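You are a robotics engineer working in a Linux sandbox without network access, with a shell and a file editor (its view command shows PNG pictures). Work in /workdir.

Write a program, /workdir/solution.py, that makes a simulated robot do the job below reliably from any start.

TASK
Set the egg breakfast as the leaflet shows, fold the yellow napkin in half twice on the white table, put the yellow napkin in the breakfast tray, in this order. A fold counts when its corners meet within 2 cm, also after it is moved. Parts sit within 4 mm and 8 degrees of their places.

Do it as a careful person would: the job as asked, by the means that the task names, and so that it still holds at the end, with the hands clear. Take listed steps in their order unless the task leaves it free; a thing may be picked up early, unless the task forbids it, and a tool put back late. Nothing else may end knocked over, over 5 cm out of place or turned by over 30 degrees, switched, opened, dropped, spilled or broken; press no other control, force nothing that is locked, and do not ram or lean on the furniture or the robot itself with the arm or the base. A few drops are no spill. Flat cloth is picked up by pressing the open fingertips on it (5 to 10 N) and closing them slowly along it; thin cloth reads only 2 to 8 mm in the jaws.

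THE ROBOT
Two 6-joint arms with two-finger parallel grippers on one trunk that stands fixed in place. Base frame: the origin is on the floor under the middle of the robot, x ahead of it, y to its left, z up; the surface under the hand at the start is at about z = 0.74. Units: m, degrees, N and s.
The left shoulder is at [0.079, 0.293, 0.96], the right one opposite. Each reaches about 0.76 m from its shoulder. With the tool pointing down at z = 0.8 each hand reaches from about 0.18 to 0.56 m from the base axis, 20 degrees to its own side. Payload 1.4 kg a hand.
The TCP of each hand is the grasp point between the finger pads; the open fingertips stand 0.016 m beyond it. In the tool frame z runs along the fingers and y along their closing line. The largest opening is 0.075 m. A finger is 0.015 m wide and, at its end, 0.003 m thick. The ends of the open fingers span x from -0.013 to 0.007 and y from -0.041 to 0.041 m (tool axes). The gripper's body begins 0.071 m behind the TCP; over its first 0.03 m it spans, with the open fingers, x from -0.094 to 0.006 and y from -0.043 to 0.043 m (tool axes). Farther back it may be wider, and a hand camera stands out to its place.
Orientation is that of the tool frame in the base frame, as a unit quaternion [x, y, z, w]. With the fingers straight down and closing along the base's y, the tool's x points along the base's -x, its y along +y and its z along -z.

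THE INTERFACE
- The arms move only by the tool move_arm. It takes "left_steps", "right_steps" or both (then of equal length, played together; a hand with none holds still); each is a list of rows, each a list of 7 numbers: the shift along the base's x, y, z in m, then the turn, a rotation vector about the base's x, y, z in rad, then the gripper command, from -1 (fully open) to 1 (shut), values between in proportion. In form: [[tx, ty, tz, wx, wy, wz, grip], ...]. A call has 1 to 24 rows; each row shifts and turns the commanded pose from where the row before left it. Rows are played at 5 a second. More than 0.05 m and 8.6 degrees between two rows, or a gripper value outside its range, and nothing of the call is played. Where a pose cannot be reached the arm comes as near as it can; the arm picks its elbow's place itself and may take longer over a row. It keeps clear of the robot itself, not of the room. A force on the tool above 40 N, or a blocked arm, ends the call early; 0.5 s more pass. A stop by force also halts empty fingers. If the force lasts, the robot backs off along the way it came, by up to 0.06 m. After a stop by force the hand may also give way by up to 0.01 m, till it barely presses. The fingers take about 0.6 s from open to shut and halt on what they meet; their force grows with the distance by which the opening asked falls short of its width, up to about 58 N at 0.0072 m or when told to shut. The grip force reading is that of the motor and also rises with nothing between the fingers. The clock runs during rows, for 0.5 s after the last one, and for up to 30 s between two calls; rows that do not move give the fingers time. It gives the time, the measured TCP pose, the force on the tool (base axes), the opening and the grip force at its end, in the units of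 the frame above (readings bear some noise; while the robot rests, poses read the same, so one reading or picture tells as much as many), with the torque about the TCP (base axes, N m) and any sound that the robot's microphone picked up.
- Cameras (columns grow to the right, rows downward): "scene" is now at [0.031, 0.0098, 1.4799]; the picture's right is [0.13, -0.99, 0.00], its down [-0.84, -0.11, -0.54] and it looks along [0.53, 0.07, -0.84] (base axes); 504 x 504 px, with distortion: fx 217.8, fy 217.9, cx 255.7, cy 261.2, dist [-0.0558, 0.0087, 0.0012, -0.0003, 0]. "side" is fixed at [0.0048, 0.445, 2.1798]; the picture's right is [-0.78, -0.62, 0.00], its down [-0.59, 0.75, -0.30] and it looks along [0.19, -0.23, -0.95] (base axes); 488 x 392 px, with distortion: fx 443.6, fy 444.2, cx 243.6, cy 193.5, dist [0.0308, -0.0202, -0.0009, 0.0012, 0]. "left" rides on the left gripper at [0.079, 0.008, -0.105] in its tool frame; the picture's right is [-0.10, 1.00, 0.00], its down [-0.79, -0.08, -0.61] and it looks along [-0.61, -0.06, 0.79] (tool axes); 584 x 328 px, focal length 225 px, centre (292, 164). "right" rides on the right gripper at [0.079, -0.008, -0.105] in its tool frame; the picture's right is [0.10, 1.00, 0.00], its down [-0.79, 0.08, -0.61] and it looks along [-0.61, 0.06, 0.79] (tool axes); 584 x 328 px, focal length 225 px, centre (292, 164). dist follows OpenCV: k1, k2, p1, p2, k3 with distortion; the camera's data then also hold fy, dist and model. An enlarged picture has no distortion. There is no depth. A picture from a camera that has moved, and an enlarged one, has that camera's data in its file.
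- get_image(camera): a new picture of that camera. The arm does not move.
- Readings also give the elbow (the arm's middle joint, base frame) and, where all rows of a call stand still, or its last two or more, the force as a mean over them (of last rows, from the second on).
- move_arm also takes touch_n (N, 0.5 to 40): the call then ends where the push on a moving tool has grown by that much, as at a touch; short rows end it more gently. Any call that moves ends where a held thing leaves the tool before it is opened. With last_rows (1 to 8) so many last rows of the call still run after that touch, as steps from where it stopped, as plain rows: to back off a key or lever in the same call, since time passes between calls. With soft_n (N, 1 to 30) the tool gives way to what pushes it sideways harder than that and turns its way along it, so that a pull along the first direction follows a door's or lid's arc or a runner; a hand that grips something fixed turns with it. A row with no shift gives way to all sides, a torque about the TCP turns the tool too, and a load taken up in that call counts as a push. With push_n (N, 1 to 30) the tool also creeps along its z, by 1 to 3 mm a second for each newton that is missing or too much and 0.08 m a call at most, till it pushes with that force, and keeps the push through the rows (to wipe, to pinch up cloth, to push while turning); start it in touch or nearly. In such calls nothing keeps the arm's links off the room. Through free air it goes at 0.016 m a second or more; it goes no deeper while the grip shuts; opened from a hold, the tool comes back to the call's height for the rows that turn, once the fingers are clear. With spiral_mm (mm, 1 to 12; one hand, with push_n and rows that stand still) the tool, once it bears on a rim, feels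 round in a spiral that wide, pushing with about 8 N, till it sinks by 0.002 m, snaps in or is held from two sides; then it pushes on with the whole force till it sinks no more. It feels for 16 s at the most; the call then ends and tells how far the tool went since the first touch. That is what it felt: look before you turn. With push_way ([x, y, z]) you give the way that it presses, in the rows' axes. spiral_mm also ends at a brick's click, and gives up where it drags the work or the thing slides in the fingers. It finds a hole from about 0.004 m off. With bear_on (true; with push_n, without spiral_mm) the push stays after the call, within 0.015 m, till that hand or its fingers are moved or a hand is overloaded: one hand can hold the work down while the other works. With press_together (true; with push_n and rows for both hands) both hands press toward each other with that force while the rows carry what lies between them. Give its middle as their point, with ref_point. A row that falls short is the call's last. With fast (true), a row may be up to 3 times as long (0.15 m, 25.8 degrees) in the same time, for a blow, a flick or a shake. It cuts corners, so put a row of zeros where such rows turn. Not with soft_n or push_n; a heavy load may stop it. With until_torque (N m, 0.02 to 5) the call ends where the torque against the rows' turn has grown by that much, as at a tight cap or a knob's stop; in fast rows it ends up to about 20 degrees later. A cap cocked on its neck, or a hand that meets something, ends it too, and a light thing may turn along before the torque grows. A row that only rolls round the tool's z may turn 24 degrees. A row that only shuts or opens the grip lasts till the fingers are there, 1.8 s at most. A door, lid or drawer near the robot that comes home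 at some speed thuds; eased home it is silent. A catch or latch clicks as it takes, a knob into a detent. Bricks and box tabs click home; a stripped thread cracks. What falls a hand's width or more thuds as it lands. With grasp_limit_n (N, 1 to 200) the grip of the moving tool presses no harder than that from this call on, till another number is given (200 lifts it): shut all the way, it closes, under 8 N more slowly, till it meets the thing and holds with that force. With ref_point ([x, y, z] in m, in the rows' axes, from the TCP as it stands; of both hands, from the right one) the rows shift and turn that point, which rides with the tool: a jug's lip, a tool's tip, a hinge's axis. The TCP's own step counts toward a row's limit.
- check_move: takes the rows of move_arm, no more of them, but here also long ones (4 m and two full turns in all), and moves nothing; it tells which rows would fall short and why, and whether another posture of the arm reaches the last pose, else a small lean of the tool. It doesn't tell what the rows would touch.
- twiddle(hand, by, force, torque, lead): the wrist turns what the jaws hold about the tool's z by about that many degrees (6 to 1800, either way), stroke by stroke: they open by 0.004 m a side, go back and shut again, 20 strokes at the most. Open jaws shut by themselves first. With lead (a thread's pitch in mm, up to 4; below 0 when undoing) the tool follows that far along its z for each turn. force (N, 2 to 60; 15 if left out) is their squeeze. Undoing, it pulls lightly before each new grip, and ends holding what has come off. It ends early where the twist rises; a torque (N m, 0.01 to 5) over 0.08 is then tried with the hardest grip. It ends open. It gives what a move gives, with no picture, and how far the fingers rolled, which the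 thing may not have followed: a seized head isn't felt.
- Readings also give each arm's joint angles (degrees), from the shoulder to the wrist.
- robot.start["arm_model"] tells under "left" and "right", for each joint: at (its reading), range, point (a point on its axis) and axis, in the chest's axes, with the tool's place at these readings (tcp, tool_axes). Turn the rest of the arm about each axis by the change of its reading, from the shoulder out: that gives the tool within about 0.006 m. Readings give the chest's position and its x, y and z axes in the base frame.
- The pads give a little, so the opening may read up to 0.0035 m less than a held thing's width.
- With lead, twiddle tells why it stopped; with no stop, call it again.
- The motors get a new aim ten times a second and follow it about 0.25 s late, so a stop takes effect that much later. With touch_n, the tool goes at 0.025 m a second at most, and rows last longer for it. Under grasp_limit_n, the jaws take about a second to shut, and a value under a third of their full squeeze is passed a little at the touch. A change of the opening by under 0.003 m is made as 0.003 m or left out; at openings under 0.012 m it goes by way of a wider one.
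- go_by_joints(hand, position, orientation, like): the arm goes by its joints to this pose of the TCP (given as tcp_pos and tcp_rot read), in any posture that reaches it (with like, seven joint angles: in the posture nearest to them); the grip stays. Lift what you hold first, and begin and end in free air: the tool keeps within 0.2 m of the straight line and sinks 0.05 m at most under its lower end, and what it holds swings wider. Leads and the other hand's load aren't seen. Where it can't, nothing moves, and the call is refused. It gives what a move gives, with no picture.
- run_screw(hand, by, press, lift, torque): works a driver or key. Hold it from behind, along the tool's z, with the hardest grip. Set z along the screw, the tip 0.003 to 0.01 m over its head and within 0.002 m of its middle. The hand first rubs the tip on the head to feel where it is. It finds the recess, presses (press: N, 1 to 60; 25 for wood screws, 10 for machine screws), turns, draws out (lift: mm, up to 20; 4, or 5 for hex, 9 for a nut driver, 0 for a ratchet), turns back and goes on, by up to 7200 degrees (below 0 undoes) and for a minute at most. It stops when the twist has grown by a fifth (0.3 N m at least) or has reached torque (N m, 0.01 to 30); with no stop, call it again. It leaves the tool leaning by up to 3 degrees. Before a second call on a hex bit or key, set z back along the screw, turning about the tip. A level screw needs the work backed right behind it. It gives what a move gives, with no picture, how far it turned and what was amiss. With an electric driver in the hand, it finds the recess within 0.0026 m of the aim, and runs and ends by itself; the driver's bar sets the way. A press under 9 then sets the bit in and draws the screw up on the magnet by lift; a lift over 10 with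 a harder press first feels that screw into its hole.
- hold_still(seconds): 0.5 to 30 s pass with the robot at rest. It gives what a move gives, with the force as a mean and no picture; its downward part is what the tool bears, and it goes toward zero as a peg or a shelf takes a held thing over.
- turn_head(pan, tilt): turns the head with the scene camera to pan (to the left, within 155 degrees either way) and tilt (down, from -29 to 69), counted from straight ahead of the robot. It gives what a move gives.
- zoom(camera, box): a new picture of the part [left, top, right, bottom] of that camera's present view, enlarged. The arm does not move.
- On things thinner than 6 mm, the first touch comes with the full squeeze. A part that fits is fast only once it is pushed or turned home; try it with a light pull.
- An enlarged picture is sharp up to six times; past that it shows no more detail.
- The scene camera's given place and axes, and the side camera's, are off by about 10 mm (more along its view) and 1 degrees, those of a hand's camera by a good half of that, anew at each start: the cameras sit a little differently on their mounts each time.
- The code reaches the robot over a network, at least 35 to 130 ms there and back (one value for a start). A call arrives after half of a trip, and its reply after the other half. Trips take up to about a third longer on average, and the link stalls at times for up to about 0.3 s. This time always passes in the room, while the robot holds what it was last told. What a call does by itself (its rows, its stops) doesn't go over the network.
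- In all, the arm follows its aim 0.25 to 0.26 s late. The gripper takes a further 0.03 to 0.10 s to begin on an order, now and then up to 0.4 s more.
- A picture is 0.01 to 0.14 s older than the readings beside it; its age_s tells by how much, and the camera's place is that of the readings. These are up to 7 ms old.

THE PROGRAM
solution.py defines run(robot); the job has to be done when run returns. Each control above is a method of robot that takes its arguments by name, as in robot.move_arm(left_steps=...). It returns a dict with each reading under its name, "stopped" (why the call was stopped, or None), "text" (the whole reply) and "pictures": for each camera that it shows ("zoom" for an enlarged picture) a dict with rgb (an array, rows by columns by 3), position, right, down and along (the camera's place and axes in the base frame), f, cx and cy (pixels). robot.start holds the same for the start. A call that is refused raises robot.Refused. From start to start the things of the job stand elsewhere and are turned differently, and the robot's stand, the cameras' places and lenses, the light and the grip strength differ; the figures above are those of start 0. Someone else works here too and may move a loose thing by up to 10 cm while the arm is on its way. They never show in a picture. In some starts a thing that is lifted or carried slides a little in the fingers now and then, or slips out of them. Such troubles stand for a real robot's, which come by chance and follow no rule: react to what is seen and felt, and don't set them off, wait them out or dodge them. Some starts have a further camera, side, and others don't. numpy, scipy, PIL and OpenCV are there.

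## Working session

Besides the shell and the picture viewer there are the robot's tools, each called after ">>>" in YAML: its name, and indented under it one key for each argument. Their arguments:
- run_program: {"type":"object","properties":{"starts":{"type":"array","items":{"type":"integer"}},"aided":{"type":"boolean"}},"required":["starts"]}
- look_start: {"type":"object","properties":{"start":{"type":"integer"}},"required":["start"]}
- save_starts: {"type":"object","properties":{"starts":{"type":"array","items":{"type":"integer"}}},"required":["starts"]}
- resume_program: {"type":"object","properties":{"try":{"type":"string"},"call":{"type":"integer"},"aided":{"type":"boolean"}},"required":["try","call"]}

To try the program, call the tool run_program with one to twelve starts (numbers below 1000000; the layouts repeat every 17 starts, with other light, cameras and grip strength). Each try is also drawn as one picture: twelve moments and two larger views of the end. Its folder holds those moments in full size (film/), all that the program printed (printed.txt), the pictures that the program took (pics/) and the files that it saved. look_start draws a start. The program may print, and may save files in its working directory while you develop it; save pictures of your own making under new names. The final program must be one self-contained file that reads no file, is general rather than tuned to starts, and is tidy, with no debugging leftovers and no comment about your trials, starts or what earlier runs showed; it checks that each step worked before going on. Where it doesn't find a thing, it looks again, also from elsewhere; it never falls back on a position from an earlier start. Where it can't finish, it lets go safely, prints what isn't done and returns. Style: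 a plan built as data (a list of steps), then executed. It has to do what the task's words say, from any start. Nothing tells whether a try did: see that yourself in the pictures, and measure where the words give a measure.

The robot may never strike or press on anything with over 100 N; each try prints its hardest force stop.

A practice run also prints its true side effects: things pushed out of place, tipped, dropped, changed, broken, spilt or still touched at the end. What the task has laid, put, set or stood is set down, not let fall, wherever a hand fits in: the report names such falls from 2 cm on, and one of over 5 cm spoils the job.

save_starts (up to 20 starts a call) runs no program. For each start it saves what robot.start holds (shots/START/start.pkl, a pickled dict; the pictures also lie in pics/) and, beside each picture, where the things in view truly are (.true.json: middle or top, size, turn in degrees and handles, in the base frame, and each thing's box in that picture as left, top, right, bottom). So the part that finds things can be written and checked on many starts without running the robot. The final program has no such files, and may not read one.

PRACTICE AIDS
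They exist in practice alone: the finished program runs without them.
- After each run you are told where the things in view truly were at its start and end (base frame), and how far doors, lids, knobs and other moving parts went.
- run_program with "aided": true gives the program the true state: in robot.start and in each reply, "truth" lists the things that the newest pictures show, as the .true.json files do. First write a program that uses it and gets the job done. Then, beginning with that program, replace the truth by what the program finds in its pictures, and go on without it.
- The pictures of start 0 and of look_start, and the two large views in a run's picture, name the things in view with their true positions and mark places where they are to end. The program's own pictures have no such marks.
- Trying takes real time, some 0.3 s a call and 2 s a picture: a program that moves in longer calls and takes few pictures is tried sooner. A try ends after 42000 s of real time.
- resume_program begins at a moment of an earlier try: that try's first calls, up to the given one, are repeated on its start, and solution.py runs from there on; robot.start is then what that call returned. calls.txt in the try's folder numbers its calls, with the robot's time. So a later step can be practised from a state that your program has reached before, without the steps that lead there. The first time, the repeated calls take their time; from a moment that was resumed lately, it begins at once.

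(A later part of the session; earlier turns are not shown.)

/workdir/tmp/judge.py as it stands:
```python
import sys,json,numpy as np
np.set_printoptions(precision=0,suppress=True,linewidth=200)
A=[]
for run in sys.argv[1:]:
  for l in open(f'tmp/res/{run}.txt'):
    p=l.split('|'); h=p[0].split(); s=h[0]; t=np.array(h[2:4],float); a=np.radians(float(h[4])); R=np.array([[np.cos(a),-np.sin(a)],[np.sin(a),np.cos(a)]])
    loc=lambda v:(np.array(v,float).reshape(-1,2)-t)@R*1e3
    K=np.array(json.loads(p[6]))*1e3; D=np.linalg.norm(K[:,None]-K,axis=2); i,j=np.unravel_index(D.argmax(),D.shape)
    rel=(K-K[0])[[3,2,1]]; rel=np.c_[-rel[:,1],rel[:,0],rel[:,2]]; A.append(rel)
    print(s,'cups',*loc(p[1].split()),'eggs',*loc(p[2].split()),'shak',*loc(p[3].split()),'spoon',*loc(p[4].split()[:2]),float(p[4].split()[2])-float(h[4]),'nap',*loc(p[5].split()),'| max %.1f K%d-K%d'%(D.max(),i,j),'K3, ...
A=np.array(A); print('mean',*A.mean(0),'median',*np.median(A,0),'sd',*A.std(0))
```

```bash
cd /workdir && cat > tmp/res/048.txt <<'EOF'
380 tray .462 -.163 -89 | .595 -.078 .597 -.246 | .595 -.078 .597 -.246 | .594 -.135 .595 -.190 | .541 -.163 -89 | .407 -.172 | [[0.326, -0.097, 0.746], [0.333, -0.096, 0.75], [0.325, -0.095, 0.749], [0.326, -0.097, 0.747]]
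381 tray .452 -.120 -85 | .578 -.025 .593 -.192 | .578 -.025 .592 -.192 | .582 -.082 .587 -.136 | .529 -.115 -85 | .395 -.134 | [[0.313, -0.068, 0.746], [0.327, -0.056, 0.751], [0.332, -0.054, 0.747], [0.318, -0.053, 0.746]]
382 tray .483 -.032 -94 | .623 .042 .610 -.125 | .623 .042 .610 -.125 | .618 -.015 .614 -.069 | .561 -.038 -94 | .414 -.023 | [[0.346, 0.044, 0.746], [0.34, 0.057, 0.753], [0.337, 0.059, 0.753], [0.339, 0.053, 0.748]]
383 tray .513 -.127 -93 | .650 -.050 .643 -.218 | .650 -.050 .643 -.218 | .648 -.107 .645 -.160 | .592 -.132 -93 | .462 -.132 | [[0.386, -0.048, 0.746], [0.391, -0.045, 0.748], [0.387, -0.05, 0.747], [0.381, -0.059, 0.746]]
384 tray .521 -.218 -93 | .660 -.141 .652 -.308 | .659 -.141 .652 -.308 | .656 -.197 .653 -.251 | .600 -.220 -94 | .462 -.217 | [[0.387, -0.141, 0.746], [0.4, -0.133, 0.747], [0.389, -0.132, 0.747], [0.399, -0.131, 0.746]]
385 tray .394 -.062 -90 | .528 .021 .527 -.147 | .528 .021 .527 -.147 | .527 -.036 .527 -.090 | .473 -.063 -90 | .327 -.053 | [[0.247, 0.01, 0.746], [0.251, 0.015, 0.751], [0.25, 0.014, 0.747], [0.252, 0.018, 0.746]]
386 tray .457 -.115 -94 | .597 -.040 .586 -.207 | .597 -.040 .586 -.207 | .592 -.097 .589 -.151 | .536 -.121 -93 | .414 -.112 | [[0.34, -0.033, 0.746], [0.345, -0.042, 0.751], [0.353, -0.035, 0.748], [0.344, -0.037, 0.747]]
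387 tray .408 -.110 92 | .277 -.199 .270 -.031 | .277 -.199 .270 -.031 | .275 -.143 .273 -.089 | .330 -.112 92 | .466 -.110 | [[0.39, -0.031, 0.746], [0.395, -0.038, 0.748], [0.389, -0.031, 0.747], [0.392, -0.038, 0.747]]
388 tray .476 -.066 92 | .344 -.154 .339 .013 | .344 -.155 .339 .014 | .342 -.098 .340 -.044 | .398 -.070 92 | .546 -.078 | [[0.455, -0.031, 0.746], [0.469, -0.021, 0.748], [0.458, -0.016, 0.747], [0.452, -0.018, 0.747]]
389 tray .401 -.138 -93 | .538 -.061 .531 -.228 | .539 -.061 .531 -.228 | .535 -.118 .533 -.172 | .479 -.142 -93 | .337 -.126 | [[0.266, -0.049, 0.746], [0.271, -0.051, 0.758], [0.251, -0.059, 0.757], [0.261, -0.053, 0.751]]
EOF
python3 tmp/judge.py 048; grep -n "Seat(" src/p9d_job.py; cmp solution.py runs/048_start381/solution.py && echo "solution.py is the one that ran"
```

```text
380 cups [-83. 134.] [ 85. 134.] eggs [-83. 134.] [ 85. 134.] shak [-26. 132.] [ 29. 133.] spoon [ 1. 79.] 0.0 nap [  8. -55.] | max 8.1 K0-K1 K3,K2,K1: [-0.  0.  1.] [-2. -1.  3.] [-1.  7.  4.]
381 cups [-84. 134.] [ 84. 134.] eggs [-84. 134.] [ 84. 133.] shak [-27. 133.] [ 28. 133.] spoon [ 2. 77.] 0.0 nap [  9. -58.] | max 23.6 K0-K2 K3,K2,K1: [-15.   5.   0.] [-14.  19.   1.] [-12.  14.   5.]
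382 cups [-84. 134.] [ 84. 133.] eggs [-84. 134.] [ 84. 133.] shak [-26. 133.] [ 28. 133.] spoon [ 1. 78.] 0.0 nap [ -4. -69.] | max 18.8 K0-K2 K3,K2,K1: [-9. -7.  2.] [-15.  -9.   7.] [-13.  -6.   7.]
383 cups [-84. 133.] [ 84. 135.] eggs [-84. 133.] [ 84. 135.] shak [-27. 134.] [ 26. 134.] spoon [ 1. 79.] 0.0 nap [  8. -51.] | max 17.3 K1-K3 K3,K2,K1: [11. -5.  0.] [2. 1. 1.] [-3.  5.  2.]
384 cups [-84. 135.] [ 83. 136.] eggs [-84. 134.] [ 83. 136.] shak [-28. 134.] [ 26. 134.] spoon [-2. 79.] -1.0 nap [  2. -59.] | max 15.6 K0-K3 K3,K2,K1: [-10.  12.   0.] [-9.  2.  1.] [-8. 13.  1.]
385 cups [-83. 134.] [ 85. 133.] eggs [-83. 134.] [ 85. 133.] shak [-26. 133.] [ 28. 133.] spoon [ 1. 79.] 0.0 nap [ -9. -67.] | max 9.4 K0-K3 K3,K2,K1: [-8.  5.  0.] [-4.  3.  1.] [-5.  4.  5.]
386 cups [-85. 134.] [ 83. 135.] eggs [-85. 134.] [ 83. 135.] shak [-27. 133.] [ 27. 134.] spoon [ 0. 79.] 1.0 nap [  0. -43.] | max 13.3 K0-K2 K3,K2,K1: [4. 4. 1.] [ 2. 13.  2.] [9. 5. 5.]
387 cups [-84. 134.] [ 84. 135.] eggs [-84. 134.] [ 84. 135.] shak [-28. 134.] [ 26. 134.] spoon [ 1. 78.] 0.0 nap [ -2. -58.] | max 9.3 K1-K2 K3,K2,K1: [7. 2. 1.] [-0. -1.  1.] [7. 5. 2.]
388 cups [-83. 135.] [ 84. 134.] eggs [-84. 135.] [ 85. 134.] shak [-27. 135.] [ 27. 135.] spoon [-1. 78.] 0.0 nap [-14. -70.] | max 17.3 K0-K1 K3,K2,K1: [-13.  -3.   1.] [-15.   3.   1.] [-10.  14.   2.]
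389 cups [-84. 133.] [ 83. 135.] eggs [-84. 134.] [ 83. 135.] shak [-27. 133.] [ 27. 134.] spoon [-0. 78.] 0.0 nap [ -9. -65.] | max 21.6 K1-K2 K3,K2,K1: [ 4. -5.  5.] [ 10. -15.  11.] [ 2.  5. 12.]
mean [-3.  1.  1.] [-4.  2.  3.] [-3.  7.  4.] median [-4.  1.  1.] [-3.  2.  1.] [-4.  5.  4.] sd [9. 6. 1.] [8. 9. 3.] [7. 6. 3.]
11:        return Seat(pose([TRAY.RINGS[ring][0], TRAY.RING_Y, height * MM]), route, hidden * MM)
19:            Part('wooden egg spoon', SPOON, 25, Seat(pose([0, 0.0788, 0.016]), SLOT))]
solution.py is the one that ran
```

View /workdir/runs/048_start381/film.png

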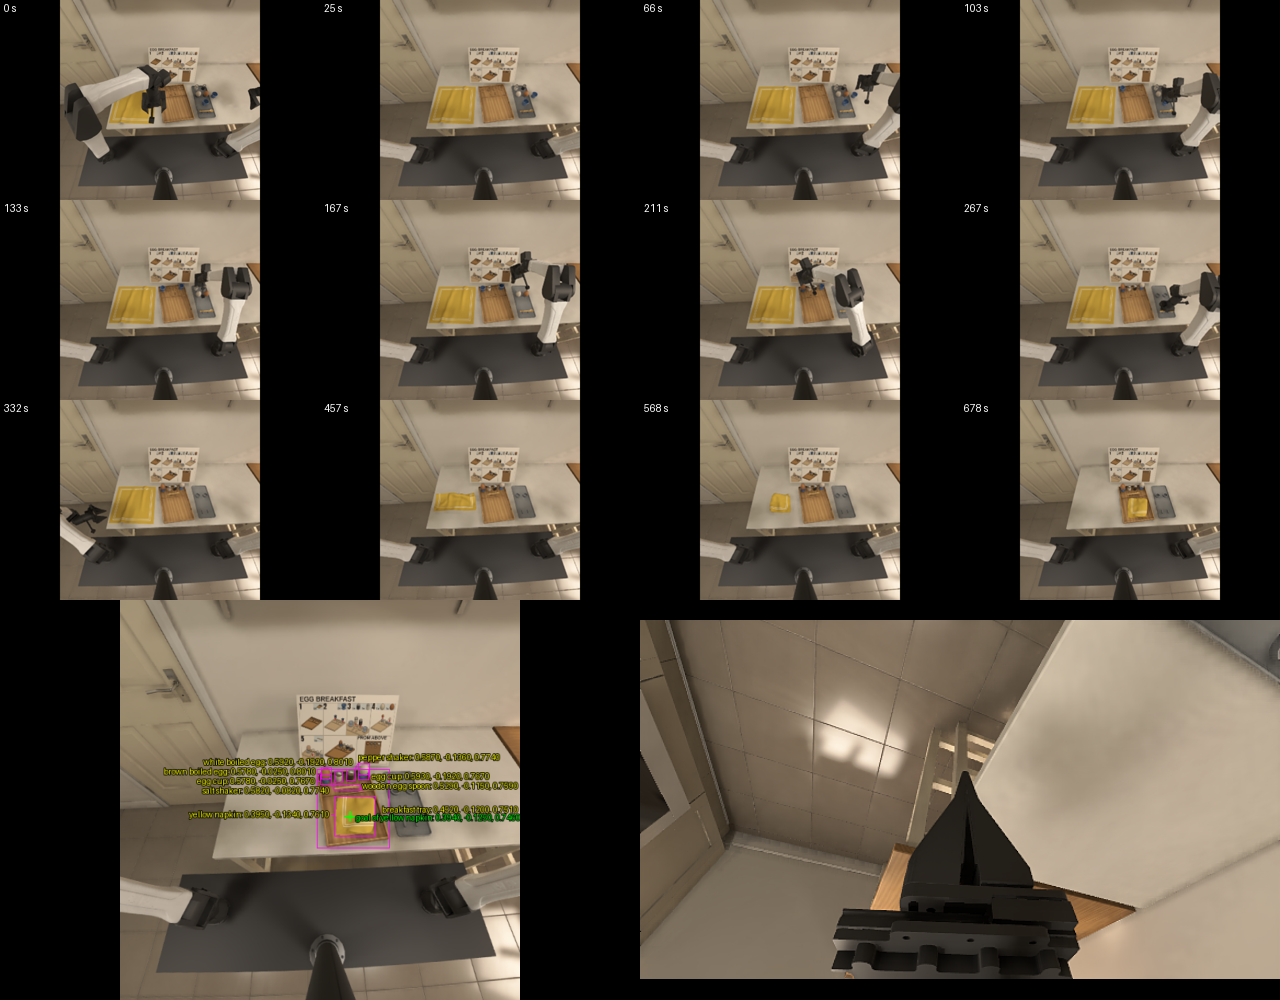

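View /workdir/runs/048_start389/film.png

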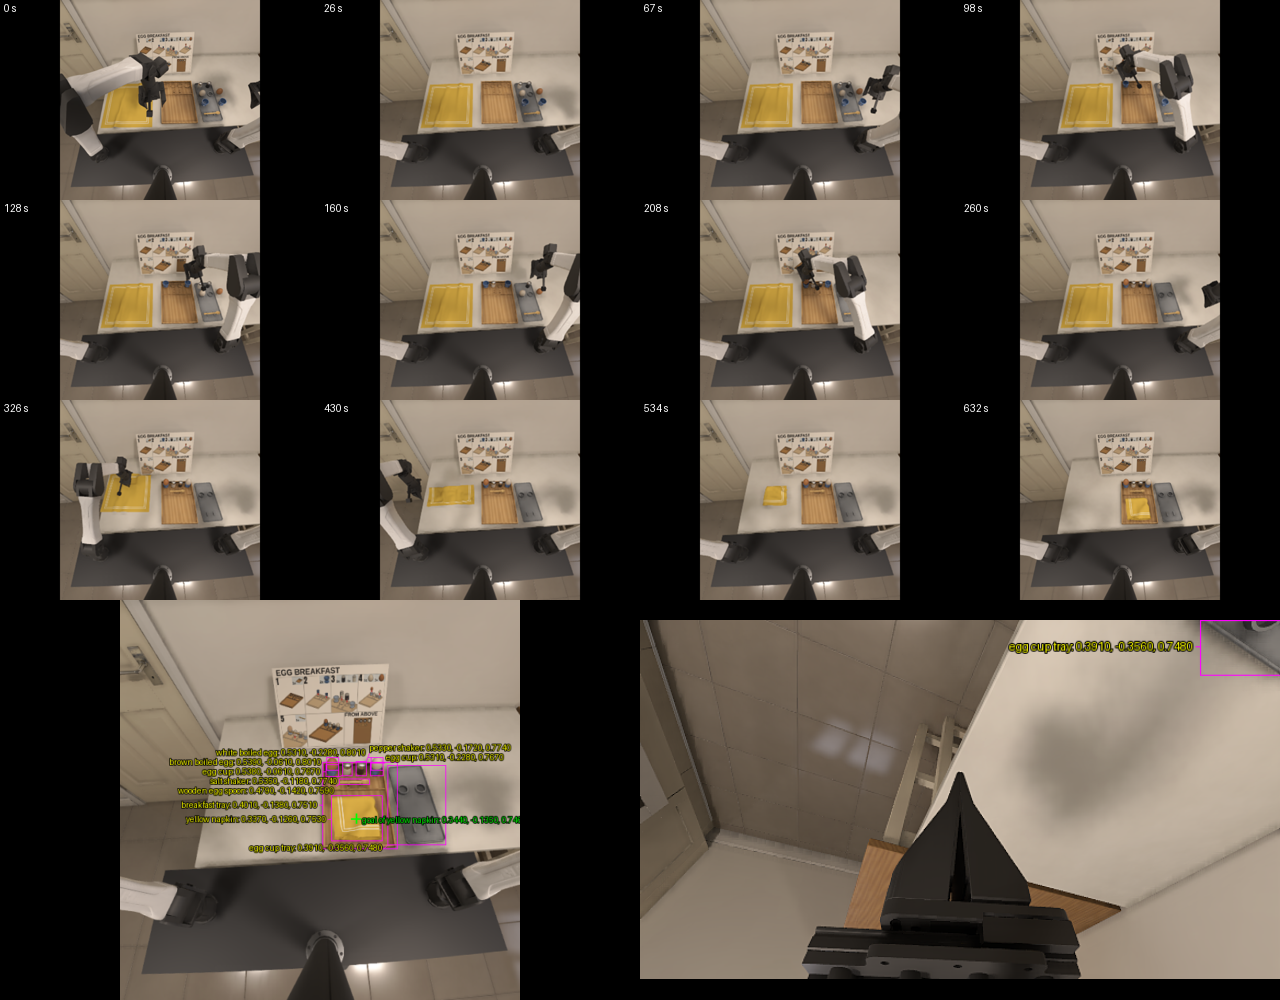

